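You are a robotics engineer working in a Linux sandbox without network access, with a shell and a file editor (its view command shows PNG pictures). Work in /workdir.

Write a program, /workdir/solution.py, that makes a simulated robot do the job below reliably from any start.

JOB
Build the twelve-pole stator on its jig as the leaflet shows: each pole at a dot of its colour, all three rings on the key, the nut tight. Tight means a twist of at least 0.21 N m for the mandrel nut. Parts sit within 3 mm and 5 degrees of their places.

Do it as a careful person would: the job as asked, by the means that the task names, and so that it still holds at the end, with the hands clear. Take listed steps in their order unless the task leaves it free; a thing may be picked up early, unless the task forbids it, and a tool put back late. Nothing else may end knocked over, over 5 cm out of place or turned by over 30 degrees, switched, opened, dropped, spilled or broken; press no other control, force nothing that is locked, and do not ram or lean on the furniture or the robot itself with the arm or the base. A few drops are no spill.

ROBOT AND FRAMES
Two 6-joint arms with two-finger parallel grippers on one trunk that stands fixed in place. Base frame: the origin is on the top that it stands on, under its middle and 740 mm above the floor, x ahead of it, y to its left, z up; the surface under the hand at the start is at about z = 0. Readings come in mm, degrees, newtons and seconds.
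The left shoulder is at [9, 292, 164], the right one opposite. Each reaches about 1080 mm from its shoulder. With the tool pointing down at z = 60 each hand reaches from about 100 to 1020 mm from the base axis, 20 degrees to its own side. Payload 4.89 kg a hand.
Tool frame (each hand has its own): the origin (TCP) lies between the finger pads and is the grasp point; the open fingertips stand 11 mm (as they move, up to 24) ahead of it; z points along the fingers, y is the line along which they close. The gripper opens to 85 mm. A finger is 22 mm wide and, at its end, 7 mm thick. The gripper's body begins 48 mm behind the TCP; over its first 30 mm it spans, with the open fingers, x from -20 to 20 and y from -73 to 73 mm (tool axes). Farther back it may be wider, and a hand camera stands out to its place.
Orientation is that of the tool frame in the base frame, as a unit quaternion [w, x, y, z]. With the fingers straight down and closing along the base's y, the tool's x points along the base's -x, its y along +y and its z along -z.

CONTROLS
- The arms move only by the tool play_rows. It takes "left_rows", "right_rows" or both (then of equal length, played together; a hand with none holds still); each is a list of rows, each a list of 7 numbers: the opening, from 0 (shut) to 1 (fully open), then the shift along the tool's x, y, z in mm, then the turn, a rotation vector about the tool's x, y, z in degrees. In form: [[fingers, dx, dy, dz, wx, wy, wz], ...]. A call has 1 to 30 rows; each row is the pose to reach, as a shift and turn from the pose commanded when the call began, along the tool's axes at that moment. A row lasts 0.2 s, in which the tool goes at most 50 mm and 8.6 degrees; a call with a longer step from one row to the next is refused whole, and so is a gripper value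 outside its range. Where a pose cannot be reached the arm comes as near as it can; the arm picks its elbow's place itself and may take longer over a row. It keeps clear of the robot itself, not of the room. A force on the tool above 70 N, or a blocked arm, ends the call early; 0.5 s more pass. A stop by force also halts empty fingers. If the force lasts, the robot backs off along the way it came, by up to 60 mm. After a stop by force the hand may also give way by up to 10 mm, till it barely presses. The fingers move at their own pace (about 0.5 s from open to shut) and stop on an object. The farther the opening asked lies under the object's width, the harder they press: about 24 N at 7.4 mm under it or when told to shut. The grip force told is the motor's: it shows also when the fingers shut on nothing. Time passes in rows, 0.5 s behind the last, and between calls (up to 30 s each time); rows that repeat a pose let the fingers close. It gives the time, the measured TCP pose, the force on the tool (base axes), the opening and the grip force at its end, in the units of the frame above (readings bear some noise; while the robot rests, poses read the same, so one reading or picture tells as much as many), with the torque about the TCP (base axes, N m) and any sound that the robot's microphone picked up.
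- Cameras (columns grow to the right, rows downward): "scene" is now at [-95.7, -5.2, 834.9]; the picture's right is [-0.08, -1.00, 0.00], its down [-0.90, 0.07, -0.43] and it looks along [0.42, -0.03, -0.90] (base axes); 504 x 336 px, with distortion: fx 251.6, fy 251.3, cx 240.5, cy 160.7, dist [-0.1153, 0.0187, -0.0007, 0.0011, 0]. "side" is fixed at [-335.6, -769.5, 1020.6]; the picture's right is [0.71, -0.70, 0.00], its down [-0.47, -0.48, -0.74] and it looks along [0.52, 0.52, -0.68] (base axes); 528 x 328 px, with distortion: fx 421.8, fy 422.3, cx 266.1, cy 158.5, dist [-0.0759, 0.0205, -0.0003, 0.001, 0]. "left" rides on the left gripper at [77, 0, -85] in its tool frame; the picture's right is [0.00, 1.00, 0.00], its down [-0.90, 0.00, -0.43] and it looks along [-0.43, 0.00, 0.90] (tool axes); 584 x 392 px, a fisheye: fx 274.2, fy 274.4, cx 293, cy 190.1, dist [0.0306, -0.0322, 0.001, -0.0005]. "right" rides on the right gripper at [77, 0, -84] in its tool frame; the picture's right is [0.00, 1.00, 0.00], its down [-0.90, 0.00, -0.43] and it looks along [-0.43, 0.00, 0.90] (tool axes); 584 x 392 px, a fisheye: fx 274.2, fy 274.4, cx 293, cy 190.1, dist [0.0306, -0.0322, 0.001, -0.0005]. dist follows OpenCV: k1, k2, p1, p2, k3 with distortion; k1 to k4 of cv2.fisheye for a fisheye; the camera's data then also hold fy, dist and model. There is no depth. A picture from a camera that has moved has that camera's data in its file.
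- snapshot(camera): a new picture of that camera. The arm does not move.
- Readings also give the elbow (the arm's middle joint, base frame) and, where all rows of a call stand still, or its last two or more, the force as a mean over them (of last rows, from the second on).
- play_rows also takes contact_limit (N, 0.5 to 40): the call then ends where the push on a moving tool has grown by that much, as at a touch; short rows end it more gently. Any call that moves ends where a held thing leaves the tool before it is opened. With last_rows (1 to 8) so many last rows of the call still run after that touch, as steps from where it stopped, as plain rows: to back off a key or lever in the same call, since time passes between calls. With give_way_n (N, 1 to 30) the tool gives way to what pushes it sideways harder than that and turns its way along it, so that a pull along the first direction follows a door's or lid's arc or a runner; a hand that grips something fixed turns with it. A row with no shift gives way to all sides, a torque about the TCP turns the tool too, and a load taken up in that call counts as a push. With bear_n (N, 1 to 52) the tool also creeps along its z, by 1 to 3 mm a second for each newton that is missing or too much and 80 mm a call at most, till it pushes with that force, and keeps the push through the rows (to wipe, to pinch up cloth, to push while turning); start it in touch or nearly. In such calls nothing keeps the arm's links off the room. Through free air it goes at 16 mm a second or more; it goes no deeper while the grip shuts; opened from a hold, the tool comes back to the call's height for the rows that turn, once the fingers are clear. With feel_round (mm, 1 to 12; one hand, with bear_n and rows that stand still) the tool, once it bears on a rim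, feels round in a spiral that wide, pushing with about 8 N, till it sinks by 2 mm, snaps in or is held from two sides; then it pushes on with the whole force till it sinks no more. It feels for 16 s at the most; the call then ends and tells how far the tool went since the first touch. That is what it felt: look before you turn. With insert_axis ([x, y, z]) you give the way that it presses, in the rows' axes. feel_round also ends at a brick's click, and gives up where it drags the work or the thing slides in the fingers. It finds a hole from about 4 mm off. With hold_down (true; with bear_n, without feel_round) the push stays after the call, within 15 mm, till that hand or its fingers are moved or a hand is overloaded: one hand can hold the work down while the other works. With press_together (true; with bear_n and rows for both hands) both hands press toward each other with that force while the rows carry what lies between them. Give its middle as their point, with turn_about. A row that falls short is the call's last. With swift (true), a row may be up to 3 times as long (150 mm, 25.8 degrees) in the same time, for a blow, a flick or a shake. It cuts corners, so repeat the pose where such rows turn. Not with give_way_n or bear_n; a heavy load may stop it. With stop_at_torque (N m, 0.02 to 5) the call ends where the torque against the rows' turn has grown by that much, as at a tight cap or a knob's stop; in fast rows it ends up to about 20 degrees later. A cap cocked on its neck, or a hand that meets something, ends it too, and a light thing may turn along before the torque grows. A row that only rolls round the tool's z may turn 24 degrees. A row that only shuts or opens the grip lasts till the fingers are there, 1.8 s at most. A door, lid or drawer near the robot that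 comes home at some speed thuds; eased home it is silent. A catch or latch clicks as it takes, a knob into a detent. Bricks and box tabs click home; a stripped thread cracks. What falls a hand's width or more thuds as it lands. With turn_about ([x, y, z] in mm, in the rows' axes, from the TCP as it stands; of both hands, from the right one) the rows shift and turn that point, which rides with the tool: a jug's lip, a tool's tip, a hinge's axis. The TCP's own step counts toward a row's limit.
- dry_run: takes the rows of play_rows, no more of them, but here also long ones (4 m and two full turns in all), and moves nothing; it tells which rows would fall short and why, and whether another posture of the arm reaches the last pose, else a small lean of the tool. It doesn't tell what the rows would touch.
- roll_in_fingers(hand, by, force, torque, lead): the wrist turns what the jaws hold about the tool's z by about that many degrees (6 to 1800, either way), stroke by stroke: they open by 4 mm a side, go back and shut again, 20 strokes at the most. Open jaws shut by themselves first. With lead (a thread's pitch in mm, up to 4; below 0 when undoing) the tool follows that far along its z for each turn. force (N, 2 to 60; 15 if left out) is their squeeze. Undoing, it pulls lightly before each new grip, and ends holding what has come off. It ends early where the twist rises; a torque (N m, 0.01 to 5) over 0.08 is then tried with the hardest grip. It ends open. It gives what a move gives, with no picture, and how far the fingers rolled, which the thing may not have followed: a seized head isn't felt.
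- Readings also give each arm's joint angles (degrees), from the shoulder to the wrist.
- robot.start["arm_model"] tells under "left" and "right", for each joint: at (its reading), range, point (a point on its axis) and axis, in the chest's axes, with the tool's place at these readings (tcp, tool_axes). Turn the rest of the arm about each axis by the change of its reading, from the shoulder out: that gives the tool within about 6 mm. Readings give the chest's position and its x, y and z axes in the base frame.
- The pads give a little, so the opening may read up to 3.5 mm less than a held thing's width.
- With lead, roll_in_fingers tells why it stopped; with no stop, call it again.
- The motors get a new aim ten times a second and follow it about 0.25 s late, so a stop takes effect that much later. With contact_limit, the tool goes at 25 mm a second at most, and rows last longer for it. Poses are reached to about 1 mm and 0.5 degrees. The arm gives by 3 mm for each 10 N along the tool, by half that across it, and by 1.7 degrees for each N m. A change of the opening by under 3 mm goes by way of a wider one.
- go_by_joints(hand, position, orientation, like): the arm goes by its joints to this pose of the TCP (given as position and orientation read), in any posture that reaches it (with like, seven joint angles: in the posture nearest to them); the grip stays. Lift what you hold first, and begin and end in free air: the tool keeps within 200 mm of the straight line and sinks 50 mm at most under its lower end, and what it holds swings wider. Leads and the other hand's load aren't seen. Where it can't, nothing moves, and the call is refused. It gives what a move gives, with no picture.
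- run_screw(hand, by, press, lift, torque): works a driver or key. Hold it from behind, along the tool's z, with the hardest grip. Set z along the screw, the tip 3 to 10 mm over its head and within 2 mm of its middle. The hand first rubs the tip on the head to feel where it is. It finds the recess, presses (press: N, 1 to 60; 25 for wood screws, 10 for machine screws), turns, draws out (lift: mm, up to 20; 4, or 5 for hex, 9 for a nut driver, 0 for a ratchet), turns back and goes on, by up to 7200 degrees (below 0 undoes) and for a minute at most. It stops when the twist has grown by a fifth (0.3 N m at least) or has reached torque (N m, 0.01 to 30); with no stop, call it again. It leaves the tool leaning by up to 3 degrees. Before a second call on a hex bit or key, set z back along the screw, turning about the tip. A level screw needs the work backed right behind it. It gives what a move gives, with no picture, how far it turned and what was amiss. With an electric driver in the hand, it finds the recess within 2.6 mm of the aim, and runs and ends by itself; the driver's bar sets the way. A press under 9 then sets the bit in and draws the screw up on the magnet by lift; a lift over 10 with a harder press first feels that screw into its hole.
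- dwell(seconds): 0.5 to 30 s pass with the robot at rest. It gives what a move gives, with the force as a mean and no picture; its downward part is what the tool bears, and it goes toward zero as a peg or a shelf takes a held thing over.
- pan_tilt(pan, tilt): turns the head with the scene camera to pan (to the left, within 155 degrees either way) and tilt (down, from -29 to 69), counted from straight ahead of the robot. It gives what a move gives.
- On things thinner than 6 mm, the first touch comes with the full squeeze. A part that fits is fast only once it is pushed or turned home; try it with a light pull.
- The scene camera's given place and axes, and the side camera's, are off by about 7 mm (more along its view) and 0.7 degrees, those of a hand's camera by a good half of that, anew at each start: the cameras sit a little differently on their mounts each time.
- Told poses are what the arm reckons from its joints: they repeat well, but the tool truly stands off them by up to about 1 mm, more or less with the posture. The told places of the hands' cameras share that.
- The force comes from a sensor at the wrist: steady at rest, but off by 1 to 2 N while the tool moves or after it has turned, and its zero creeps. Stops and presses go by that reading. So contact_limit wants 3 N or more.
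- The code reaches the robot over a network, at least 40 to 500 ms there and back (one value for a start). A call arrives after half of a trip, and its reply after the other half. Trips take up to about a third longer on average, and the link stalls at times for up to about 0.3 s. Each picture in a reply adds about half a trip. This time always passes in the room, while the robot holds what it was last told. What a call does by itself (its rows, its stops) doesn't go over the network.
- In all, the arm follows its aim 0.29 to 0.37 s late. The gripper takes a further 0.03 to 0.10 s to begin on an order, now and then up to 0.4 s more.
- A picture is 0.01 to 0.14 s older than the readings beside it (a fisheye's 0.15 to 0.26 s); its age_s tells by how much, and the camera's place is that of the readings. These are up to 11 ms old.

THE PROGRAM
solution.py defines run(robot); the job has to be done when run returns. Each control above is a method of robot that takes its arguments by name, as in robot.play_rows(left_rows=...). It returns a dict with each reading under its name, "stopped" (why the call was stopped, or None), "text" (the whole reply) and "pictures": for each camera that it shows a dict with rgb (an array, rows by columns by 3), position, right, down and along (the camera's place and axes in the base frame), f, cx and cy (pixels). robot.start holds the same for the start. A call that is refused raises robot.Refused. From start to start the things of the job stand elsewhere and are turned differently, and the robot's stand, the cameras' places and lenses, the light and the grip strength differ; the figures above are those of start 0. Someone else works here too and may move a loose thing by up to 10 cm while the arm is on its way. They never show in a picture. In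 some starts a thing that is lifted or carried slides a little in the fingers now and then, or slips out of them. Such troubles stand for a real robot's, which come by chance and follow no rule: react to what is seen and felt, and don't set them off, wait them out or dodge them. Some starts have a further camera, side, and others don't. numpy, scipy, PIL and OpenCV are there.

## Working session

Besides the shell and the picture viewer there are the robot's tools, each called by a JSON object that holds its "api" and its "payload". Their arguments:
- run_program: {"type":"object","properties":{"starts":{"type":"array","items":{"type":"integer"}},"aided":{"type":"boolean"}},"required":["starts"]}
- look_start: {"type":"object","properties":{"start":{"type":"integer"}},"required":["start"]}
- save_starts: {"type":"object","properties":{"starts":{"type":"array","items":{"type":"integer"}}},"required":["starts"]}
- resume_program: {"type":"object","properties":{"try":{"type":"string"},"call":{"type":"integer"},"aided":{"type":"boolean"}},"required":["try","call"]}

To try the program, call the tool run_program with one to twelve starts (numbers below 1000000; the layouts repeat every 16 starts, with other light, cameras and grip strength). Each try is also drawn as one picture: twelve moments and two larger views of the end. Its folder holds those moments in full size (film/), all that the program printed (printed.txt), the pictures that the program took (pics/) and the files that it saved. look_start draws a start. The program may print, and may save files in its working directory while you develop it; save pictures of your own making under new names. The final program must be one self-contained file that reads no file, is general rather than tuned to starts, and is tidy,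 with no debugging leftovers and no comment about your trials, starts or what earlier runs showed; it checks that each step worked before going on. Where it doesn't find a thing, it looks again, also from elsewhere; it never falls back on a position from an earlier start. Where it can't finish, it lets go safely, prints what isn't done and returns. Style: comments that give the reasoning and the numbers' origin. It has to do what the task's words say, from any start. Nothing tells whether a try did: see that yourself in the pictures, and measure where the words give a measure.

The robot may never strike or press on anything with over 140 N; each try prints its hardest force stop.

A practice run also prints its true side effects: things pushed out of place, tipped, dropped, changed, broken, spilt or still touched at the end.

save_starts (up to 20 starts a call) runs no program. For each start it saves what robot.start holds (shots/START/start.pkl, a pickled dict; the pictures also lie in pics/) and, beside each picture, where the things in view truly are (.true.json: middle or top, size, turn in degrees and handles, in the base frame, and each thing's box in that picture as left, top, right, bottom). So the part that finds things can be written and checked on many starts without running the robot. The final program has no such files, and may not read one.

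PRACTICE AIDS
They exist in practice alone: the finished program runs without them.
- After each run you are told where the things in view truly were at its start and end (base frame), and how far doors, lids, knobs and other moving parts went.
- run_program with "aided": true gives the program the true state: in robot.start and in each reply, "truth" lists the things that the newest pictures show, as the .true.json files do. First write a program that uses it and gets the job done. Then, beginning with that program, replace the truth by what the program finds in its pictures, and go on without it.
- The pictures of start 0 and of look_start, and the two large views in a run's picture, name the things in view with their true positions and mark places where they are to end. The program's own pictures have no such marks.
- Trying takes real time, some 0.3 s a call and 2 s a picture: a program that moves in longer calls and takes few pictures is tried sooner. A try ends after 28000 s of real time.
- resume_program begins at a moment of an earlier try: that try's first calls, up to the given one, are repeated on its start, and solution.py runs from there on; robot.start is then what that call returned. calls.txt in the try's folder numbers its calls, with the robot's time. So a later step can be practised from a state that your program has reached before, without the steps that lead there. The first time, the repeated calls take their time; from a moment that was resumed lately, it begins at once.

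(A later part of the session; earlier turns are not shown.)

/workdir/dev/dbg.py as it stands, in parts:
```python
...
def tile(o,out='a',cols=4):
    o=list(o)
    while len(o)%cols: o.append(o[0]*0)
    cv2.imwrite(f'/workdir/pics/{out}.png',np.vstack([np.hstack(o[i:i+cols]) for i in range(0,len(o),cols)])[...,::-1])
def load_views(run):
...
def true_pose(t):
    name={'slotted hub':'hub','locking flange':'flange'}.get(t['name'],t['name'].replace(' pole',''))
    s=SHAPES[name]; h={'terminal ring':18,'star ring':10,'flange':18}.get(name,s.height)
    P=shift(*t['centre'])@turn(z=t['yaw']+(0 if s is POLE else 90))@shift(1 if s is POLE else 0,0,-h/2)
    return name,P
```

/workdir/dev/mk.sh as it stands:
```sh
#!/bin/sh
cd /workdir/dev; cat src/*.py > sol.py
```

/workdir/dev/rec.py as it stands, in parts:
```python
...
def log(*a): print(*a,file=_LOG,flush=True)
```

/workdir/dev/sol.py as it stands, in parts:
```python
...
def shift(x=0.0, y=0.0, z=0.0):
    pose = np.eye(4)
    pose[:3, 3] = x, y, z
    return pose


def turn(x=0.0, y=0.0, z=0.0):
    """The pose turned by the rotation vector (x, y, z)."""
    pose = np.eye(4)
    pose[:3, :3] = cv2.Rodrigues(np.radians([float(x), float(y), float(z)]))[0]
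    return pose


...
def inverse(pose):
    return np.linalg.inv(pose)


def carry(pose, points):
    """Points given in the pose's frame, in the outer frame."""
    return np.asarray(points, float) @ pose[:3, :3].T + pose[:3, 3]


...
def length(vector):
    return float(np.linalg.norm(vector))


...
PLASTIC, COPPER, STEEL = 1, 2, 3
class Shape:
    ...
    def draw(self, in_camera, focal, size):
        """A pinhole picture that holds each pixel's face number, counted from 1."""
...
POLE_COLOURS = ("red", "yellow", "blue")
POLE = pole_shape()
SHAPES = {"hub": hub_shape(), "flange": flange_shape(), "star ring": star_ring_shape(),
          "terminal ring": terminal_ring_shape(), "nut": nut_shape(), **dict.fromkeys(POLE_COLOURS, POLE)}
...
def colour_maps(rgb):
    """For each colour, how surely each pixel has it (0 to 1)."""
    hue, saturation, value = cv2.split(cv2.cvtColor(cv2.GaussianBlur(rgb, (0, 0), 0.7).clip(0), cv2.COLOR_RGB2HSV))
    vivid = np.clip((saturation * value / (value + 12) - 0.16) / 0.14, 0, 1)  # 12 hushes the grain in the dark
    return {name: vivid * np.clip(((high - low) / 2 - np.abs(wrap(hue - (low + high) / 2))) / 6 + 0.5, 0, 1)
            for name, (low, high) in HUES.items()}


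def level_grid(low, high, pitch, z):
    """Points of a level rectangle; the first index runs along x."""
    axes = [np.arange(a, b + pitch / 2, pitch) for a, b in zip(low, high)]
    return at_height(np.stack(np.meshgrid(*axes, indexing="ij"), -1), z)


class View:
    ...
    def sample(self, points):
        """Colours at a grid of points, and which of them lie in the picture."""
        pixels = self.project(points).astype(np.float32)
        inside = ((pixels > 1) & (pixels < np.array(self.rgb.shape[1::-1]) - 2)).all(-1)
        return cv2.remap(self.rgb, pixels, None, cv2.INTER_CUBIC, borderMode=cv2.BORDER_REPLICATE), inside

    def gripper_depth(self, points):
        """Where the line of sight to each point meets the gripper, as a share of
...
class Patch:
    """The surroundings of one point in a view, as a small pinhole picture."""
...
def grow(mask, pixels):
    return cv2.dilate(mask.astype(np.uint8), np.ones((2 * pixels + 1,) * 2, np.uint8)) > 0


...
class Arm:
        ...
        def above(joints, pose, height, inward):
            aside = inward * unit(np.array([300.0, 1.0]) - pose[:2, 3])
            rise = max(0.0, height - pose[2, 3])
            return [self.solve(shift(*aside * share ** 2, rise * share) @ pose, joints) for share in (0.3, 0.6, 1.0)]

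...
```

{"api": "run_program", "payload": {"starts": [0,2,4,8,10,11,13], "aided": true}}

```text
start 0: the program ran to its end; ended at 276 s after 187 calls; force stops 0; side effects: none; picture: runs/007_start0/film.png
truly, at the start (base frame, mm): slotted hub middle [316.0, 361.0, 10.0], turned -127.0 degrees; red pole middle [299.0, -254.0, 25.0], turned 178.0 degrees; yellow pole middle [292.0, 255.0, 25.0], turned -150.0 degrees; blue pole middle [266.0, 155.0, 25.0], turned -82.0 degrees; red pole middle [131.0, -134.0, 21.0], turned -60.0 degrees; yellow pole middle [283.0, 92.0, 21.0], turned 84.0 degrees; blue pole middle [256.0, -309.0, 25.0], turned -157.0 degrees; red pole middle [126.0, -55.0, 21.0], turned -47.0 degrees; yellow pole middle [307.0, 205.0, 25.0], turned -180.0 degrees; blue pole middle [299.0, -429.0, 21.0], turned 113.0 degrees; red pole middle [94.0, 266.0, 21.0], turned -90.0 degrees; yellow pole middle [175.0, -268.0, 21.0], turned -118.0 degrees; blue pole middle [312.0, -200.0, 25.0], turned 8.0 degrees; locking flange middle [419.0, -71.0, 9.0], turned -124.0 degrees; star ring middle [428.0, -178.0, 5.0], turned -104.0 degrees; terminal ring middle [492.0, -301.0, 9.0], turned 168.0 degrees
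truly, at the end (base frame, mm): slotted hub middle [316.0, 361.0, 10.0], turned -127.0 degrees; red pole middle [299.0, -254.0, 25.0], turned 178.0 degrees; yellow pole middle [292.0, 255.0, 25.0], turned -150.0 degrees; blue pole middle [266.0, 155.0, 25.0], turned -82.0 degrees; red pole middle [131.0, -134.0, 21.0], turned -60.0 degrees; yellow pole middle [283.0, 92.0, 21.0], turned 84.0 degrees; blue pole middle [256.0, -309.0, 25.0], turned -157.0 degrees; red pole middle [126.0, -55.0, 21.0], turned -47.0 degrees; yellow pole middle [307.0, 205.0, 25.0], turned -180.0 degrees; blue pole middle [299.0, -429.0, 21.0], turned 113.0 degrees; red pole middle [94.0, 266.0, 21.0], turned -90.0 degrees; yellow pole middle [175.0, -268.0, 21.0], turned -118.0 degrees; blue pole middle [237.0, -218.0, 25.0], turned 5.0 degrees; locking flange middle [419.0, -71.0, 9.0], turned -124.0 degrees; star ring middle [428.0, -178.0, 5.0], turned -104.0 degrees; terminal ring middle [492.0, -301.0, 9.0], turned 168.0 degrees
right hand would fall short: row 13, 14 (row 13: the arm would meet the other arm; short by 18.0 mm and 0.0 degrees; no clear posture reaches the last pose from
right hand would fall short: row 13, 14 (row 13: the arm would meet the other arm; short by 17.0 mm and 0.0 degrees; no clear posture reaches the last pose from
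right hand would fall short: row 7 (row 7: the arm would meet the other arm; short by 24.0 mm and 0.0 degrees; no clear posture reaches the last pose from here;
right hand would fall short: row 26, 27, 28, 29 (row 26: joint 6 at its end (1 is at the shoulder); short by 2.0 mm and 80.0 degrees; no clear posture reaches t
right hand would fall short: row 9 (row 9: the arm would meet the other arm; short by 16.0 mm and 0.0 degrees; no clear posture reaches the last pose from here;
right hand would fall short: row 26, 27, 28, 29 (row 26: joint 6 at its end (1 is at the shoulder); short by 2.0 mm and 77.0 degrees; another posture of the arm

start 2: the program ran to its end; ended at 269 s after 191 calls; force stops 0; side effects: none; picture: runs/007_start2/film.png
truly, at the start (base frame, mm): slotted hub middle [351.0, 36.0, 10.0], turned 39.0 degrees; red pole middle [257.0, -265.0, 25.0], turned 180.0 degrees; yellow pole middle [163.0, 337.0, 21.0], turned 24.0 degrees; blue pole middle [190.0, 236.0, 25.0], turned -125.0 degrees; red pole middle [154.0, -109.0, 21.0], turned 82.0 degrees; yellow pole middle [249.0, 128.0, 25.0], turned -126.0 degrees; blue pole middle [78.0, -177.0, 21.0], turned -149.0 degrees; red pole middle [197.0, 136.0, 25.0], turned -179.0 degrees; yellow pole middle [249.0, 224.0, 25.0], turned 14.0 degrees; blue pole middle [257.0, -327.0, 25.0], turned 180.0 degrees; red pole middle [-19.0, 230.0, 21.0], turned -94.0 degrees; yellow pole middle [54.0, -250.0, 21.0], turned -56.0 degrees; blue pole middle [302.0, -78.0, 21.0], turned -2.0 degrees; locking flange middle [365.0, 244.0, 9.0], turned 5.0 degrees; star ring middle [391.0, -102.0, 5.0], turned -157.0 degrees; terminal ring middle [380.0, -242.0, 9.0], turned 103.0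 degrees
truly, at the end (base frame, mm): slotted hub middle [351.0, 36.0, 10.0], turned 39.0 degrees; red pole middle [257.0, -265.0, 25.0], turned 180.0 degrees; yellow pole middle [163.0, 337.0, 21.0], turned 24.0 degrees; blue pole middle [190.0, 236.0, 25.0], turned -125.0 degrees; red pole middle [154.0, -109.0, 21.0], turned 82.0 degrees; yellow pole middle [249.0, 128.0, 25.0], turned -126.0 degrees; blue pole middle [78.0, -177.0, 21.0], turned -149.0 degrees; red pole middle [197.0, 136.0, 25.0], turned -179.0 degrees; yellow pole middle [249.0, 224.0, 25.0], turned 14.0 degrees; blue pole middle [257.0, -327.0, 25.0], turned 180.0 degrees; red pole middle [-19.0, 230.0, 21.0], turned -94.0 degrees; yellow pole middle [54.0, -250.0, 21.0], turned -56.0 degrees; blue pole middle [302.0, -78.0, 21.0], turned -2.0 degrees; locking flange middle [365.0, 244.0, 9.0], turned 5.0 degrees; star ring middle [391.0, -102.0, 5.0], turned -157.0 degrees; terminal ring middle [380.0, -242.0, 9.0], turned 103.0 degrees
left hand would fall short: row 10, 11 (row 10: the arm would meet the other arm; short by 5.0 mm and 0.0 degrees; no clear posture reaches the last pose from h
right hand would fall short: row 2, 3, 4, 5, 6, 7, 8, 9 (row 2: the arm would meet the other arm; short by 9.0 mm and 7.0 degrees; no clear posture reaches the 
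right hand would fall short: row 14 (row 14: the arm would meet the other arm; short by 18.0 mm and 0.0 degrees; no clear posture reaches the last pose from her
right hand would fall short: row 10 (row 10: the arm would meet the other arm; short by 9.0 mm and 0.0 degrees; no clear posture reaches the last pose from here
right hand would fall short: row 18, 19, 20 (row 18: the arm would meet the other arm; short by 11.0 mm and 0.0 degrees; no clear posture reaches the last pose

start 4: the program ran to its end; ended at 251 s after 174 calls; force stops 0; side effects: none; picture: runs/007_start4/film.png
truly, at the start (base frame, mm): slotted hub middle [402.0, -102.0, 10.0], turned -56.0 degrees; red pole middle [318.0, -213.0, 25.0], turned 172.0 degrees; yellow pole middle [298.0, 244.0, 25.0], turned 14.0 degrees; blue pole middle [66.0, 55.0, 21.0], turned 150.0 degrees; red pole middle [67.0, -78.0, 21.0], turned 179.0 degrees; yellow pole middle [194.0, -77.0, 21.0], turned 92.0 degrees; blue pole middle [229.0, -298.0, 25.0], turned -149.0 degrees; red pole middle [180.0, 65.0, 21.0], turned 91.0 degrees; yellow pole middle [246.0, 215.0, 25.0], turned 134.0 degrees; blue pole middle [292.0, -339.0, 25.0], turned -147.0 degrees; red pole middle [233.0, 276.0, 25.0], turned 177.0 degrees; yellow pole middle [233.0, -227.0, 25.0], turned -48.0 degrees; blue pole middle [306.0, -113.0, 22.0], turned 122.0 degrees; locking flange middle [417.0, 191.0, 9.0], turned -45.0 degrees; star ring middle [390.0, -196.0, 5.0], turned -89.0 degrees; terminal ring middle [420.0, -275.0, 9.0], turned 105.0 degrees
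truly, at the end (base frame, mm): slotted hub middle [402.0, -102.0, 10.0], turned -56.0 degrees; red pole middle [318.0, -213.0, 25.0], turned 172.0 degrees; yellow pole middle [298.0, 244.0, 25.0], turned 14.0 degrees; blue pole middle [66.0, 55.0, 21.0], turned 150.0 degrees; red pole middle [67.0, -78.0, 21.0], turned 179.0 degrees; yellow pole middle [194.0, -77.0, 21.0], turned 92.0 degrees; blue pole middle [229.0, -298.0, 25.0], turned -149.0 degrees; red pole middle [180.0, 65.0, 21.0], turned 91.0 degrees; yellow pole middle [246.0, 215.0, 25.0], turned 134.0 degrees; blue pole middle [292.0, -339.0, 25.0], turned -147.0 degrees; red pole middle [233.0, 276.0, 25.0], turned 177.0 degrees; yellow pole middle [233.0, -227.0, 25.0], turned -48.0 degrees; blue pole middle [306.0, -113.0, 22.0], turned 122.0 degrees; locking flange middle [417.0, 191.0, 9.0], turned -45.0 degrees; star ring middle [390.0, -196.0, 5.0], turned -89.0 degrees; terminal ring middle [420.0, -275.0, 9.0], turned 105.0 degrees

start 8: the program ran to its end; ended at 247 s after 179 calls; force stops 0; side effects: none; picture: runs/007_start8/film.png
truly, at the start (base frame, mm): slotted hub middle [122.0, 53.0, 10.0], turned 8.0 degrees; red pole middle [307.0, -215.0, 25.0], turned 180.0 degrees; yellow pole middle [330.0, 340.0, 25.0], turned 177.0 degrees; blue pole middle [233.0, 289.0, 25.0], turned -71.0 degrees; red pole middle [239.0, -153.0, 25.0], turned 180.0 degrees; yellow pole middle [398.0, 6.0, 21.0], turned 78.0 degrees; blue pole middle [67.0, -260.0, 21.0], turned -81.0 degrees; red pole middle [170.0, 140.0, 21.0], turned 30.0 degrees; yellow pole middle [342.0, 281.0, 25.0], turned -117.0 degrees; blue pole middle [272.0, -291.0, 25.0], turned -156.0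 degrees; red pole middle [83.0, 168.0, 21.0], turned 162.0 degrees; yellow pole middle [119.0, -216.0, 21.0], turned 55.0 degrees; blue pole middle [282.0, -174.0, 25.0], turned 179.0 degrees; locking flange middle [506.0, 249.0, 9.0], turned 87.0 degrees; star ring middle [420.0, -133.0, 5.0], turned -76.0 degrees; terminal ring middle [452.0, -235.0, 9.0], turned 58.0 degrees
truly, at the end (base frame, mm): slotted hub middle [122.0, 53.0, 10.0], turned 8.0 degrees; red pole middle [307.0, -215.0, 25.0], turned 180.0 degrees; yellow pole middle [330.0, 340.0, 25.0], turned 177.0 degrees; blue pole middle [233.0, 289.0, 25.0], turned -71.0 degrees; red pole middle [239.0, -153.0, 25.0], turned 180.0 degrees; yellow pole middle [398.0, 6.0, 21.0], turned 78.0 degrees; red pole middle [170.0, 140.0, 21.0], turned 30.0 degrees; yellow pole middle [342.0, 281.0, 25.0], turned -117.0 degrees; blue pole middle [272.0, -291.0, 25.0], turned -156.0 degrees; red pole middle [83.0, 168.0, 21.0], turned 162.0 degrees; yellow pole middle [119.0, -216.0, 21.0], turned 55.0 degrees; blue pole middle [282.0, -174.0, 25.0], turned 179.0 degrees; locking flange middle [506.0, 249.0, 9.0], turned 87.0 degrees; star ring middle [420.0, -133.0, 5.0], turned -76.0 degrees; terminal ring middle [452.0, -235.0, 9.0], turned 58.0 degrees; mandrel nut middle [306.0, -381.0, 12.0], turned 153.0 degrees
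left hand would fall short: row 17, 18 (row 17: the arm would meet the other arm; short by 28.0 mm and 0.0 degrees; no clear posture reaches the last pose from 
left hand would fall short: row 27, 28, 29, 30 (row 27: joint 6 at its end (1 is at the shoulder); short by 1.0 mm and 29.0 degrees; another posture of the arm

start 10: the program ran to its end; ended at 271 s after 172 calls; force stops 0; side effects: none; picture: runs/007_start10/film.png
truly, at the start (base frame, mm): slotted hub middle [133.0, 37.0, 10.0], turned -128.0 degrees; red pole middle [257.0, -232.0, 25.0], turned 154.0 degrees; yellow pole middle [364.0, 340.0, 25.0], turned -163.0 degrees; blue pole middle [317.0, 261.0, 25.0], turned -163.0 degrees; red pole middle [199.0, -145.0, 25.0], turned 167.0 degrees; yellow pole middle [337.0, 86.0, 21.0], turned 53.0 degrees; blue pole middle [356.0, -417.0, 21.0], turned 85.0 degrees; red pole middle [357.0, 157.0, 21.0], turned 2.0 degrees; yellow pole middle [382.0, 281.0, 25.0], turned -163.0 degrees; blue pole middle [417.0, -370.0, 21.0], turned -170.0 degrees; red pole middle [173.0, 219.0, 21.0], turned 131.0 degrees; yellow pole middle [185.0, -206.0, 25.0], turned 167.0 degrees; blue pole middle [249.0, -175.0, 25.0], turned 139.0 degrees; locking flange middle [420.0, 29.0, 9.0], turned 7.0 degrees; star ring middle [459.0, -133.0, 5.0], turned -55.0 degrees; terminal ring middle [559.0, -204.0, 9.0], turned 24.0 degrees
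truly, at the end (base frame, mm): slotted hub middle [133.0, 37.0, 10.0], turned -128.0 degrees; red pole middle [257.0, -232.0, 25.0], turned 154.0 degrees; yellow pole middle [364.0, 340.0, 25.0], turned -163.0 degrees; blue pole middle [317.0, 261.0, 25.0], turned -163.0 degrees; red pole middle [199.0, -145.0, 25.0], turned 167.0 degrees; yellow pole middle [337.0, 86.0, 21.0], turned 53.0 degrees; blue pole middle [356.0, -417.0, 21.0], turned 85.0 degrees; red pole middle [357.0, 157.0, 21.0], turned 2.0 degrees; yellow pole middle [382.0, 281.0, 25.0], turned -163.0 degrees; blue pole middle [417.0, -370.0, 21.0], turned -170.0 degrees; red pole middle [173.0, 219.0, 21.0], turned 131.0 degrees; yellow pole middle [186.0, -261.0, 25.0], turned 170.0 degrees; blue pole middle [249.0, -175.0, 25.0], turned 139.0 degrees; locking flange middle [420.0, 29.0, 9.0], turned 7.0 degrees; star ring middle [459.0, -133.0, 5.0], turned -55.0 degrees; terminal ring middle [559.0, -204.0, 9.0], turned 24.0 degrees

start 11: the program ran to its end; ended at 268 s after 182 calls; force stops 0; side effects: none; picture: runs/007_start11/film.png
truly, at the start (base frame, mm): slotted hub middle [424.0, 235.0, 10.0], turned 105.0 degrees; red pole middle [196.0, -220.0, 25.0], turned 173.0 degrees; yellow pole middle [299.0, 286.0, 25.0], turned -180.0 degrees; blue pole middle [57.0, 85.0, 21.0], turned 62.0 degrees; red pole middle [175.0, -157.0, 25.0], turned -86.0 degrees; yellow pole middle [299.0, 147.0, 25.0], turned 5.0 degrees; blue pole middle [262.0, -360.0, 21.0], turned -53.0 degrees; red pole middle [130.0, -65.0, 21.0], turned -62.0 degrees; yellow pole middle [316.0, 214.0, 25.0], turned 24.0 degrees; blue pole middle [428.0, -357.0, 21.0], turned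 1.0 degrees; red pole middle [210.0, 300.0, 25.0], turned -83.0 degrees; yellow pole middle [148.0, -214.0, 25.0], turned 50.0 degrees; blue pole middle [338.0, -256.0, 21.0], turned -159.0 degrees; locking flange middle [404.0, 83.0, 9.0], turned 93.0 degrees; star ring middle [456.0, -74.0, 5.0], turned 174.0 degrees; terminal ring middle [447.0, -282.0, 9.0], turned -178.0 degrees
truly, at the end (base frame, mm): slotted hub middle [424.0, 235.0, 10.0], turned 105.0 degrees; red pole middle [196.0, -220.0, 25.0], turned 173.0 degrees; yellow pole middle [299.0, 286.0, 25.0], turned -180.0 degrees; blue pole middle [57.0, 85.0, 21.0], turned 62.0 degrees; red pole middle [175.0, -157.0, 25.0], turned -86.0 degrees; yellow pole middle [299.0, 147.0, 25.0], turned 5.0 degrees; blue pole middle [262.0, -360.0, 21.0], turned -53.0 degrees; red pole middle [130.0, -65.0, 21.0], turned -62.0 degrees; yellow pole middle [316.0, 214.0, 25.0], turned 24.0 degrees; blue pole middle [428.0, -357.0, 21.0], turned 1.0 degrees; red pole middle [210.0, 300.0, 25.0], turned -83.0 degrees; yellow pole middle [148.0, -214.0, 25.0], turned 50.0 degrees; blue pole middle [338.0, -256.0, 21.0], turned -159.0 degrees; locking flange middle [404.0, 83.0, 9.0], turned 93.0 degrees; star ring middle [456.0, -74.0, 5.0], turned 174.0 degrees; terminal ring middle [447.0, -282.0, 9.0], turned -178.0 degrees

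start 13: the program ran to its end; ended at 301 s after 183 calls; force stops 0; side effects: none; picture: runs/007_start13/film.png
truly, at the start (base frame, mm): slotted hub middle [372.0, 79.0, 10.0], turned -75.0 degrees; red pole middle [280.0, -224.0, 25.0], turned -155.0 degrees; yellow pole middle [348.0, 328.0, 21.0], turned 78.0 degrees; blue pole middle [210.0, 254.0, 25.0], turned -108.0 degrees; red pole middle [104.0, -160.0, 21.0], turned 139.0 degrees; yellow pole middle [286.0, 180.0, 25.0], turned -4.0 degrees; blue pole middle [2.0, -230.0, 21.0], turned 110.0 degrees; red pole middle [190.0, 140.0, 25.0], turned 92.0 degrees; yellow pole middle [258.0, 247.0, 25.0], turned 178.0 degrees; blue pole middle [255.0, -317.0, 25.0], turned 108.0 degrees; red pole middle [105.0, 192.0, 21.0], turned 147.0 degrees; yellow pole middle [180.0, -211.0, 25.0], turned 143.0 degrees; blue pole middle [283.0, -130.0, 21.0], turned -17.0 degrees; locking flange middle [97.0, -2.0, 9.0], turned -178.0 degrees; star ring middle [380.0, -110.0, 5.0], turned -104.0 degrees; terminal ring middle [364.0, -216.0, 9.0], turned 88.0 degrees
truly, at the end (base frame, mm): slotted hub middle [365.0, 26.0, 10.0], turned -72.0 degrees; red pole middle [280.0, -224.0, 25.0], turned -155.0 degrees; yellow pole middle [348.0, 328.0, 21.0], turned 78.0 degrees; blue pole middle [210.0, 254.0, 25.0], turned -108.0 degrees; red pole middle [104.0, -160.0, 21.0], turned 139.0 degrees; yellow pole middle [286.0, 180.0, 25.0], turned -4.0 degrees; blue pole middle [2.0, -230.0, 21.0], turned 110.0 degrees; red pole middle [190.0, 140.0, 25.0], turned 92.0 degrees; yellow pole middle [258.0, 247.0, 25.0], turned 178.0 degrees; blue pole middle [255.0, -317.0, 25.0], turned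 108.0 degrees; red pole middle [105.0, 192.0, 21.0], turned 147.0 degrees; yellow pole middle [180.0, -211.0, 25.0], turned 143.0 degrees; blue pole middle [283.0, -130.0, 21.0], turned -17.0 degrees; locking flange middle [97.0, -2.0, 9.0], turned -178.0 degrees; star ring middle [380.0, -110.0, 5.0], turned -104.0 degrees; terminal ring middle [364.0, -216.0, 9.0], turned 88.0 degrees
```

```bash
cd /workdir/runs; for s in 0 2 4 8 10 11 13; do echo "== $s"; grep -E "^(left|right|leaf)" 007_start$s/log.txt | cut -c1-110; grep -E "survey.*None" 007_start$s/log.txt; grep -B1 -E "^hover (None|.* 16[0-9]\.[0-9]*$)" 007_start$s/log.txt | grep -v '^--'; grep -A1 -E "^close.* (60|75)\.0$" 007_start$s/log.txt | head -2; done
```

```text
== 0
leaflet [530.  -8.   5.] 4.0
left [-2.17 -1.3  -0.28 -0.11 -0.12  0.13] [274.92 -29.89   0.03] 179.91472608294418 1.336630977
right [ 4.82  1.04 -1.03 -0.34  0.01 -0.07] [275.22 -29.99   0.35] -179.92426867963496 1.4675912770000004
close red pole [126. -55.  21.] [106.5 -26.9  89.7] 35.0
hover None None
close red pole [ 94. 266.  21.] [128.1 264.3  89.9] 75.0
hover [ 94.1 266.1  99.5] 164.9218895018385
close red pole [ 94. 266.  21.] [128.1 264.3  89.9] 75.0
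hover [ 94.1 266.1  99.5] 164.9218895018385
== 2
leaflet [482. -62.   5.] 0.0
left [ 3.19  1.32 11.04 -0.11 -0.07 -0.28] [224.61 -31.25   0.11] 179.92032025055553 1.4121983220000005
right [ 2.31 -3.39  1.63  0.17  0.19  0.03] [224.56 -29.26   0.51] 179.99904753347639 1.0682283570000006
close blue pole [  78. -177.   21.] [  78.2 -211.1   90. ] 60.0
hover [  78.1 -176.8  100. ] 180.0
== 4
leaflet [524. -68.   5.] 10.0
left [-1.87 -4.11 -1.8  -0.36  0.21 -0.09] [274.81 -29.47   0.18] -179.9551103240497 1.4420844809999998
right [ 0.08 -4.56  7.21 -0.4   0.74 -0.23] [275.16 -30.17   0.22] -179.99778508420488 1.1670545050000003
close blue pole [66. 55. 21.] [ 80.5  40.1 138.6] 35.0
hover None None
== 8
leaflet [512. -32.   5.] -2.0
left [ 2.05 -1.84  8.86 -0.25  0.36  0.12] [274.91  19.44   0.06] 179.84036110410096 1.1904672120000002
right [-1.79 -2.14 -7.36 -0.38  0.12  0.2 ] [275.11  20.12   0.12] 179.81777576770608 1.3782161400000001
close slotted hub [122.  53.  10.] [149.9  33.4  78.8] 35.0
hover None None
close red pole [170. 140.  21.] [182.4 108.7  90. ] 75.0
hover [169.9 140.1 100. ] 164.95802955498
close blue pole [  67. -260.   21.] [ 100.9 -259.8   89.7] 75.0
hover [  66.7 -259.6   99.9] 180.0
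== 10
leaflet [524. 109.   5.] 2.0
left [-0.83  1.1   3.76  0.15  0.14  0.55] [275.2   20.1    0.26] 179.90317114525902 1.098046535
right [ 2.47 -2.35 -3.82 -0.12 -0.11  0.6 ] [274.77  19.96  -0.28] 179.9931504384261 1.2916464460000006
close slotted hub [133.  37.  10.] [161.2  17.6  78.4] 35.0
hover None None
== 11
leaflet [506. -20.   5.] 0.0
left [-1.32 -2.83  9.16  0.34  0.17 -0.29] [274.64 -29.67   0.27] 179.99875741015637 1.271243397
right [-2.24  2.84  1.17 -0.49 -0.34  0.58] [274.8  -30.52   0.51] 179.8287585312772 1.6090042669999995
close blue pole [57. 85. 21.] [ 87.2  84.5 136.1] 35.0
hover None None
== 13
leaflet [470.  76.   5.] -8.0
left [-0.06  1.6   3.68  0.16  0.33  0.41] [224.55 -29.8   -0.11] 179.89066335826232 1.1529437219999998
right [-1.5   1.48  4.55 -0.71 -0.24 -0.2 ] [225.09 -29.07   0.09] -179.84294926268998 1.131497618
close locking flange [97. -2.  9.] [123.1 -23.9  78.5] 75.0
hover None None
close blue pole [   2. -230.   21.] [  -1.3 -264.1   90.1] 75.0
hover [   1.6 -230.4   99.9] 179.60923006764799
```

```bash
cd /workdir/dev; cat > src/e_parts.py <<'E'
# ---------------------------------------------------------------- finding the parts

PAINT = {"terminal ring": "green", **{colour: colour for colour in POLE_COLOURS}}


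def edge_field(picture, faint):
    """Each pixel's edge direction as cosine and sine of twice its angle, so that it
    doesn't matter which side is the darker one. Faint edges count less."""
    dx, dy = (cv2.Sobel(picture, cv2.CV_32F, *order, scale=1 / 8) for order in ((1, 0), (0, 1)))
    xx, yy, xy = (dx * dx).mean(-1), (dy * dy).mean(-1), (dx * dy).mean(-1)
    return np.dstack([xx - yy, 2 * xy]) / (xx + yy + faint ** 2)[..., None]


class Traits:
    """What a patch of a view shows, and a model would show there: edges, paint and copper."""

    def __init__(self, view, point, span, pitch):
        self.pitch = max(pitch, length(point - view.camera[:3, 3]) / view.focal[0])
        size = int(span / self.pitch) * 2 + 3
        self.patch = Patch(view, point, 2 * size, self.pitch / 2)
        rgb = cv2.resize(self.patch.rgb, (size, size), interpolation=cv2.INTER_AREA)
        self.usable = (~grow(~self.patch.inside | (self.patch.gripper < self.patch.distance), 3))[::2, ::2].astype(np.float32)
        self.colours = colour_maps(rgb)
        self.edges = edge_field(np.log(cv2.GaussianBlur(rgb, (0, 0), 0.7).clip(0) + 15), 0.015)

    def seen(self, name):
        paint = self.colours[PAINT[name]] if name in PAINT else 0 * self.usable
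        return np.dstack([self.edges, paint, self.colours["copper"]]) * self.usable[..., None]

    def expected(self, name, attitude):
        """The model with its middle in the middle of the patch."""
        shape = SHAPES[name]
        size = int(shape.radius / self.pitch) * 2 + 3
        in_camera = inverse(self.patch.camera) @ attitude
        in_camera[:3, 3] = [0, 0, self.patch.distance] - in_camera[:3, :3] @ shape.middle
        faces = shape.draw(in_camera, self.patch.focal, 2 * size)
        shades = np.column_stack([np.sin(np.outer(shape.tone, [2.4, 1.1])), shape.tone > 0])  # any that differ
        kinds = np.column_stack([(shape.material == PLASTIC) & (name in PAINT), shape.material == COPPER])
        shades, kinds = (cv2.resize(table.astype(np.float32)[faces], (size, size), interpolation=cv2.INTER_AREA)
                         for table in (shades, kinds))
        return np.dstack([edge_field(shades, 0.15), kinds])

    def match(self, seen, expected, points):
        """How much of the expected traits shows with the model's middle at each point,
        and how much of them is in sight there."""
        local = carry(inverse(self.patch.camera), points)
        margin = (len(seen) - len(expected)) / 2
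        pixels = (local[..., :2] / local[..., 2:] * self.patch.focal / 2 + margin).astype(np.float32)
        maps = np.dstack([cv2.matchTemplate(seen, expected, cv2.TM_CCORR),
                          cv2.matchTemplate(self.usable, (expected ** 2).sum(-1), cv2.TM_CCORR)])
        return cv2.remap(maps, pixels, None, cv2.INTER_LINEAR) * self.pitch ** 2


def best_views(views, point, count):
    """The views that see the surroundings of a point from nearest and most from above."""
    around = point + level_grid((-20, -20), (20, 20), 20, 0)

    def worth(view):
        sight = view.camera[:3, 3] - point
        clear = view.sample(around)[1] & (view.gripper_depth(around) > 1)
        return clear.mean() ** 2 * sight[2] / length(sight) ** 2

    worths = np.array([worth(view) for view in views])
    return [views[i] for i in np.argsort(-worths)[:count] if worths[i] > 0.45 * worths.max()]


def resting_height(shape, attitude):
    """Of the part's middle over what it lies on."""
    return -((shape.corners - shape.middle) @ attitude[2, :3]).min()


def search(name, traits, points, attitudes):
    """Tries the model in each attitude over each point. Returns (likeness, pose) for each attitude, best first."""
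    shape, seen, found = SHAPES[name], [trait.seen(name) for trait in traits], []
    for attitude in attitudes:
        middles = points + [0, 0, resting_height(shape, attitude)]
        shown, in_sight = np.moveaxis(sum(trait.match(picture, trait.expected(name, attitude), middles)
                                          for trait, picture in zip(traits, seen)), -1, 0)
        in_sight = np.maximum(in_sight, 0.5 * in_sight.max() + 1)
        evidence = shown / np.sqrt(in_sight)  # an attitude that explains more of the picture goes first
        best = np.unravel_index(evidence.argmax(), evidence.shape)
        found.append((evidence[best], shown[best] / in_sight[best], shift(*middles[best]) @ attitude @ shift(*-shape.middle)))
    return [entry[1:] for entry in sorted(found, key=lambda entry: -entry[0])]


def standing(name, step):
    return [turn(z=angle) for angle in range(0, {POLE: 360, SHAPES["hub"]: 30}.get(SHAPES[name], 1), step)]


def floor_points(centre, reach, pitch, heights=(0.0, 4.0)):
    """Places on the bench and, 4 mm higher, in a tray."""
    return np.vstack([level_grid(centre[:2] - reach, centre[:2] + reach, pitch, z) for z in heights])


E
sh mk.sh; cat > d1.py <<'E'
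from dbg import *
def truth_of(vs):
    d={}
    for v in vs:
        for t in v.truth: d.setdefault((t['name'],tuple(t['centre'])),t)
    return [true_pose(t) for t in d.values()]
def sweep(views):
    found=[]
    for c in level_grid((-15,-480),(625,480),80,15).reshape(-1,3):
        tr=[Traits(v,c,100,1.4) for v in best_views(views,c,3)]
        if not tr: continue
        pts=floor_points(c,40,1.5,(1.5,))
        for name in SHAPES:
            if name in PAINT and max((t.colours[PAINT[name]]*t.usable).sum() for t in tr)<30: continue
            l,P=search(name,tr,pts,standing(name,15 if name=='hub' else 30))[0]
            found.append((l,name,P))
    return found
if __name__=='__main__':
  for run in sys.argv[1:]:
    vs=load_views(run); T=truth_of(vs); t=time.time()
    f=sweep([v for v in vs if v.tag in('cal','survey')]); print('==',run,round(time.time()-t,1))
    for name in SHAPES:
        keep=[]
        for l,n,P in sorted((x for x in f if x[1]==name),key=lambda x:-x[0]):
            if all(length(P[:2,3]-Q[:2,3])>30 for _,Q in keep): keep.append((l,P))
        def lab(P):
            n,Q=min(T,key=lambda x:length(x[1][:2,3]-P[:2,3])); d=length(Q[:2,3]-P[:2,3])
            return f'{d:.0f}' if n==name and d<15 else n[:3] if d<30 else f'({P[0,3]:.0f},{P[1,3]:.0f})'
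        print('  ',name[:4],' '.join(f'{l:.2f}:{lab(P)}' for l,P in keep[:6 if name in POLE_COLOURS else 4]))
E
sed -i "s/{'slotted hub':'hub',/{'mandrel nut':'nut','slotted hub':'hub',/" dbg.py
export OMP_NUM_THREADS=1; python3 d1.py 007_start0 007_start2 007_start13
```

```text
== 007_start0 55.5
   hub 0.30:sta 0.29:fla 0.23:2 0.22:ter
   flan 0.91:sta 0.82:1 0.73:ter 0.54:(376,-400)
   star 0.94:0 0.48:ter 0.42:fla 0.37:(-12,-298)
   term 0.79:1 0.29:(-55,-104) 0.26:(-55,-224) 0.22:(-55,-186)
   nut 0.87:(375,-398) 0.83:sta 0.68:red 0.66:fla
   red 0.78:1 0.71:1 0.68:2 0.63:1 0.52:yel 0.48:yel
   yell 0.77:2 0.76:1 0.57:red 0.50:3 0.46:6 0.41:blu
   blue 0.61:1 0.58:1 0.57:2 0.57:red 0.54:0 0.48:yel
== 007_start2 62.8
   hub 0.34:2 0.29:sta 0.28:fla 0.23:ter
   flan 0.91:sta 0.83:2 0.74:ter 0.51:(404,-380)
   star 0.91:2 0.41:fla 0.38:ter 0.38:(-8,-296)
   term 0.73:1 0.17:(388,-280) 0.16:(588,-51) 0.15:(380,-200)
   nut 0.83:(405,-378) 0.77:sta 0.68:red 0.57:blu
   red 0.76:2 0.75:2 0.73:3 0.67:2 0.54:yel 0.45:blu
   yell 0.77:1 0.74:1 0.72:3 0.67:1 0.48:red 0.44:blu
   blue 0.66:1 0.60:2 0.58:0 0.57:2 0.54:yel 0.51:yel
== 007_start13 53.1
   hub 0.31:fla 0.25:sta 0.23:ter 0.22:(222,-31)
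   flan 0.89:2 0.82:sta 0.67:ter 0.44:(461,-218)
   star 0.88:2 0.43:fla 0.33:ter 0.32:(-2,-291)
   term 0.73:2 0.17:sta 0.17:(586,-102) 0.16:fla
   nut 0.94:(462,-220) 0.81:fla 0.72:red 0.70:sta
   red 0.77:1 0.75:2 0.69:1 0.64:1 0.56:yel 0.47:yel
   yell 0.80:1 0.73:1 0.69:3 0.66:1 0.54:red 0.46:red
   blue 0.56:yel 0.55:3 0.54:red 0.54:2 0.52:0 0.47:yel
```

```bash
cd /workdir/dev; export OMP_NUM_THREADS=1; python3 -m cProfile -s tottime d1.py 007_start4 | head -34 | cut -c1-150; python3 - <<'E'
from d1 import *
o=[]
for run in ('007_start0','007_start13'):
    vs=load_views(run); T=truth_of(vs); sv=[v for v in vs if v.tag in('cal','survey')]
    for n,P in T:
        if n!='hub': continue
        for v in best_views(sv,P[:3,3],3):
            t=Traits(v,carry(P,SHAPES[n].middle),SHAPES[n].radius,1.0); s=t.seen(n); e=t.expected(n,P)
            f=lambda a: cv2.resize((np.dstack([a[...,0],a[...,1],-a[...,0]])*127+128).astype(np.uint8),(200,200),interpolation=cv2.INTER_NEAREST)
            o+=[cv2.resize(t.patch.rgb.clip(0,255).astype(np.uint8),(200,200)),f(s),f(e)]
        break
tile(o,'a',6)
E
```

```text
== 007_start4 43.4
   hub 0.41:2 0.32:sta 0.30:fla 0.20:ter
   flan 0.99:sta 0.81:0 0.53:(425,-344) 0.48:ter
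   star 0.81:4 0.37:fla 0.36:(425,-342) 0.35:ter
   term 0.74:0 0.29:(-55,-105) 0.29:(-55,-167) 0.23:(-55,-216)
   nut 0.92:(424,-344) 0.87:sta 0.68:fla 0.55:yel
   red 0.82:1 0.81:2 0.79:2 0.66:2 0.55:yel 0.46:yel
   yell 0.78:2 0.71:1 0.69:1 0.61:1 0.58:red 0.45:red
   blue 0.68:4 0.63:1 0.62:0 0.62:1 0.58:red 0.55:yel
         4092460 function calls (4074708 primitive calls) in 44.600 seconds

   Ordered by: internal time

   ncalls  tottime  percall  cumtime  percall filename:lineno(function)
    15180   26.569    0.002   26.569    0.002 {matchTemplate}
   107662    2.194    0.000    2.194    0.000 {method 'reduce' of 'numpy.ufunc' objects}
     2905    2.185    0.001    3.604    0.001 sol.py:362(gripper_depth)
    24274    1.452    0.000    1.460    0.000 sol.py:48(carry)
     2905    1.231    0.000    1.827    0.001 sol.py:337(project)
     7590    1.013    0.000    2.168    0.000 sol.py:157(draw)
    22770    1.007    0.000    1.190    0.000 sol.py:651(<genexpr>)
    10495    0.781    0.000    0.781    0.000 {remap}
   299021    0.602    0.000    0.602    0.000 {fillPoly}
    25014    0.528    0.000    0.661    0.000 _shape_base_impl.py:676(dstack)
     7590    0.503    0.000   28.240    0.004 sol.py:655(match)
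    31491    0.358    0.000    0.690    0.000 _linalg.py:557(inv)
     1655    0.339    0.000    0.339    0.000 sol.py:90(wrap)
     7590    0.327    0.000    5.587    0.001 sol.py:642(expected)
     7921    0.237    0.000    1.660    0.000 sol.py:618(edge_field)
    15511    0.235    0.000    0.235    0.000 {resize}
      674    0.227    0.000   34.800    0.052 sol.py:684(search)
    27349    0.222    0.000    1.118    0.000 _methods.py:117(_mean)
    15842    0.215    0.000    0.215    0.000 {Sobel}
      697    0.188    0.000    0.202    0.000 sol.py:99(at_height)
```

View /workdir/pics/a.png

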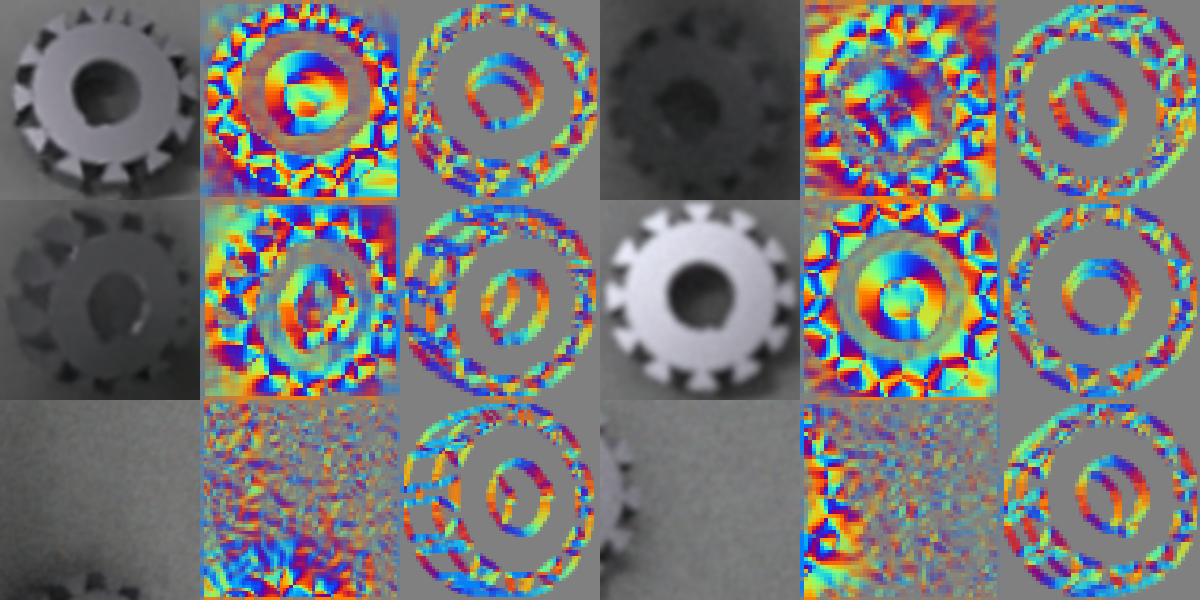

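```bash
cd /workdir/dev; cat > src/e_parts.py <<'E'
# ---------------------------------------------------------------- finding the parts

PAINT = {"terminal ring": "green", **{colour: colour for colour in POLE_COLOURS}}


def edge_field(picture, faint):
    """Each pixel's edge direction as cosine and sine of twice its angle, so that it
    doesn't matter which side is darker. Faint edges and soft shadows count little."""
    sharp = cv2.GaussianBlur(picture, (0, 0), 0.7) - 0.8 * cv2.GaussianBlur(picture, (0, 0), 2.5)
    dx, dy = (cv2.Sobel(sharp, cv2.CV_32F, *order, scale=1 / 8) for order in ((1, 0), (0, 1)))
    xx, yy, xy = (np.einsum("ijk,ijk->ij", *pair) for pair in ((dx, dx), (dy, dy), (dx, dy)))
    nearby = cv2.GaussianBlur(xx + yy, (0, 0), 2)
    return np.dstack([xx - yy, 2 * xy]) / (xx + yy + 0.5 * nearby + faint ** 2)[..., None]


class Traits:
    """What a view shows round a point, and what a model would show there: edges, paint and copper."""

    def __init__(self, view, point, span, pitch):
        self.pitch = max(pitch, length(point - view.camera[:3, 3]) / view.focal[0])
        size = int(span / self.pitch) * 2 + 3
        self.patch = Patch(view, point, 2 * size, self.pitch / 2)
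        rgb = cv2.resize(self.patch.rgb, (size, size), interpolation=cv2.INTER_AREA)
        hidden = grow(~self.patch.inside | (self.patch.gripper < self.patch.distance), 3)
        self.usable = (~hidden[::2, ::2]).astype(np.float32)
        self.colours = colour_maps(rgb)
        self.edges = edge_field(np.log(rgb.clip(0) + 15), 0.015)

    def seen(self, name):
        paint = self.colours[PAINT[name]] if name in PAINT else 0 * self.usable
        return np.dstack([self.edges, paint, self.colours["copper"]]) * self.usable[..., None]

    def expected(self, name, attitude):
        """The model with its middle in the middle of the patch."""
        shape = SHAPES[name]
        size = int(shape.radius / self.pitch) * 2 + 3
        in_camera = inverse(self.patch.camera) @ attitude
        in_camera[:3, 3] = [0, 0, self.patch.distance] - in_camera[:3, :3] @ shape.middle
        cap, plastic = np.append(False, shape.is_cap), shape.material == PLASTIC
        # Any shades will do that differ between caps, walls, materials and background.
        shades = np.column_stack([cap * (1 + 0.4 * np.sin(2.4 * shape.tone)), 0.4 * (shape.tone > 0) + plastic,
                                  plastic * (name in PAINT), shape.material == COPPER]).astype(np.float32)
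        picture = cv2.resize(shades[shape.draw(in_camera, self.patch.focal, 2 * size)], (size, size),
                             interpolation=cv2.INTER_AREA)
        return np.dstack([edge_field(cv2.GaussianBlur(picture, (0, 0), 0.6), 0.03), picture[..., 2:]])

    def match(self, seen, expected, points):
        """How much of the expected traits shows with the model's middle at each point,
        and how much of them is in sight there."""
        local = carry(inverse(self.patch.camera), points)
        margin = len(expected) // 2
        pixels = (local[..., :2] / local[..., 2:] * self.patch.focal / 2 + len(seen) // 2 - margin).astype(np.float32)
        in_sight = cv2.blur(self.usable, (margin, margin))[margin:-margin, margin:-margin] * (expected ** 2).sum()
        return cv2.remap(np.dstack([cv2.matchTemplate(seen, expected, cv2.TM_CCORR), in_sight]), pixels, None, cv2.INTER_LINEAR)


def best_views(views, point, count):
    """The views that see the surroundings of a point from nearest and most from above."""
    around = point + level_grid((-20, -20), (20, 20), 20, 0)

    def worth(view):
        sight = view.camera[:3, 3] - point
        clear = view.sample(around)[1] & (view.gripper_depth(around) > 1)
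        return clear.mean() ** 2 * sight[2] / length(sight) ** 2

    worths = np.array([worth(view) for view in views])
    return [views[i] for i in np.argsort(-worths)[:count] if worths[i] > 0.45 * worths.max()]


def resting_height(shape, attitude):
    """Of the part's middle over what it lies on."""
    return -((shape.corners - shape.middle) @ attitude[2, :3]).min()


def search(name, traits, points, attitudes):
    """Tries the model in each attitude over each point. Returns (likeness, pose) for each attitude, best first."""
    shape, seen, found = SHAPES[name], [trait.seen(name) for trait in traits], []
    for attitude in attitudes:
        middles = points + [0, 0, resting_height(shape, attitude)]
        shown, in_sight = np.moveaxis(sum(trait.match(picture, trait.expected(name, attitude), middles)
                                          for trait, picture in zip(traits, seen)), -1, 0)
        in_sight = np.maximum(in_sight, 0.5 * in_sight.max() + 1)
        evidence = shown / np.sqrt(in_sight)  # an attitude that explains more of the picture goes first
        best = np.unravel_index(evidence.argmax(), evidence.shape)
        found.append((evidence[best], shown[best] / in_sight[best], shift(*middles[best]) @ attitude @ shift(*-shape.middle)))
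    return [entry[1:] for entry in sorted(found, key=lambda entry: -entry[0])]


def standing(name, step):
    """The upright attitudes that look different, the keyway aside."""
    shape = SHAPES[name]
    angles = range(0, 360, step) if shape is POLE else range(0, 30, min(step, 10)) if name == "hub" else [0]
    return [turn(z=angle) for angle in angles]


def floor_points(centre, reach, pitch, heights=(0.0, 4.0)):
    """Places on the bench and, 4 mm higher, in a tray."""
    return np.vstack([level_grid(centre[:2] - reach, centre[:2] + reach, pitch, z) for z in heights])


def likeness(name, pose, views):
    """The shares of the model's edges, paint and copper that the views show in their places."""
    shape, shown, in_sight = SHAPES[name], np.zeros(4), np.zeros(4)
    for view in views:
        traits = Traits(view, carry(pose, shape.middle), shape.radius, 0.7)
        expected = traits.expected(name, pose)
        shown += (expected * traits.seen(name)).sum((0, 1))
        in_sight += (expected ** 2 * traits.usable[..., None]).sum((0, 1))
    return np.add.reduceat(shown, [0, 2, 3]) / (np.add.reduceat(in_sight, [0, 2, 3]) + 5)


E
sh mk.sh; sed -i "s/standing(name,15 if name=='hub' else 30)/standing(name,90)/" d1.py; export OMP_NUM_THREADS=1; python3 d1.py 007_start0 007_start2 & python3 d1.py 007_start13 007_start8 > /tmp/o2; wait; cat /tmp/o2
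```

```text
== 007_start0 28.0
   hub 0.22:fla 0.20:1 0.16:sta 0.16:(271,-31)
   flan 0.64:sta 0.62:1 0.52:ter 0.33:(376,-398)
   star 0.79:0 0.38:ter 0.31:fla 0.20:(378,-404)
   term 0.70:1 0.26:(-55,-105) 0.23:(-55,-226) 0.20:(-55,206)
   nut 0.68:(375,-398) 0.55:sta 0.51:fla 0.42:(270,-34)
   red 0.65:2 0.64:2 0.41:4 0.34:5 0.33:blu 0.33:yel
   yell 0.65:2 0.47:1 0.41:1 0.32:blu 0.26:blu 0.26:red
   blue 0.55:1 0.49:0 0.40:1 0.36:1 0.33:red 0.32:yel
== 007_start2 29.0
   hub 0.39:2 0.19:fla 0.17:sta 0.16:ter
   flan 0.62:2 0.58:sta 0.54:ter 0.30:(405,-377)
   star 0.72:1 0.35:ter 0.33:fla 0.25:(650,-149)
   term 0.65:1 0.17:(388,-280) 0.15:(381,-200) 0.11:(425,-238)
   nut 0.61:(405,-378) 0.51:fla 0.49:sta 0.38:(222,-34)
   red 0.70:2 0.70:2 0.68:3 0.64:2 0.39:yel 0.39:yel
   yell 0.64:3 0.60:3 0.42:red 0.41:red 0.40:8 0.36:8
   blue 0.60:1 0.47:2 0.42:red 0.42:red 0.41:red 0.39:yel
== 007_start13 28.4
   hub 0.20:fla 0.19:2 0.18:(222,-31) 0.17:sta
   flan 0.64:2 0.56:sta 0.46:ter 0.35:(222,-31)
   star 0.71:2 0.32:fla 0.29:ter 0.22:(222,-31)
   term 0.65:2 0.17:(585,-92) 0.12:sta 0.12:fla
   nut 0.68:(462,-220) 0.57:fla 0.44:(221,-32) 0.43:sta
   red 0.64:2 0.50:5 0.49:yel 0.46:6 0.43:2 0.40:blu
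   yell 0.78:2 0.66:1 0.65:3 0.38:blu 0.37:red 0.35:4
   blue 0.52:1 0.49:yel 0.47:2 0.45:2 0.38:yel 0.37:red
== 007_start8 30.7
   hub 0.31:2 0.20:(271,20) 0.19:fla 0.17:sta
   flan 0.61:sta 0.54:ter 0.53:1 0.35:(272,20)
   star 0.77:0 0.36:ter 0.29:fla 0.22:(272,20)
   term 0.71:0 0.24:(-55,-120) 0.19:(-55,-226) 0.19:(458,-200)
   nut 0.76:(306,-380) 0.55:sta 0.47:(270,20) 0.45:fla
   red 0.74:1 0.70:1 0.57:0 0.47:yel 0.46:3 0.38:yel
   yell 0.73:1 0.73:2 0.41:2 0.39:4 0.36:red 0.32:blu
   blue 0.59:1 0.52:1 0.52:3 0.47:yel 0.38:yel 0.36:red
```

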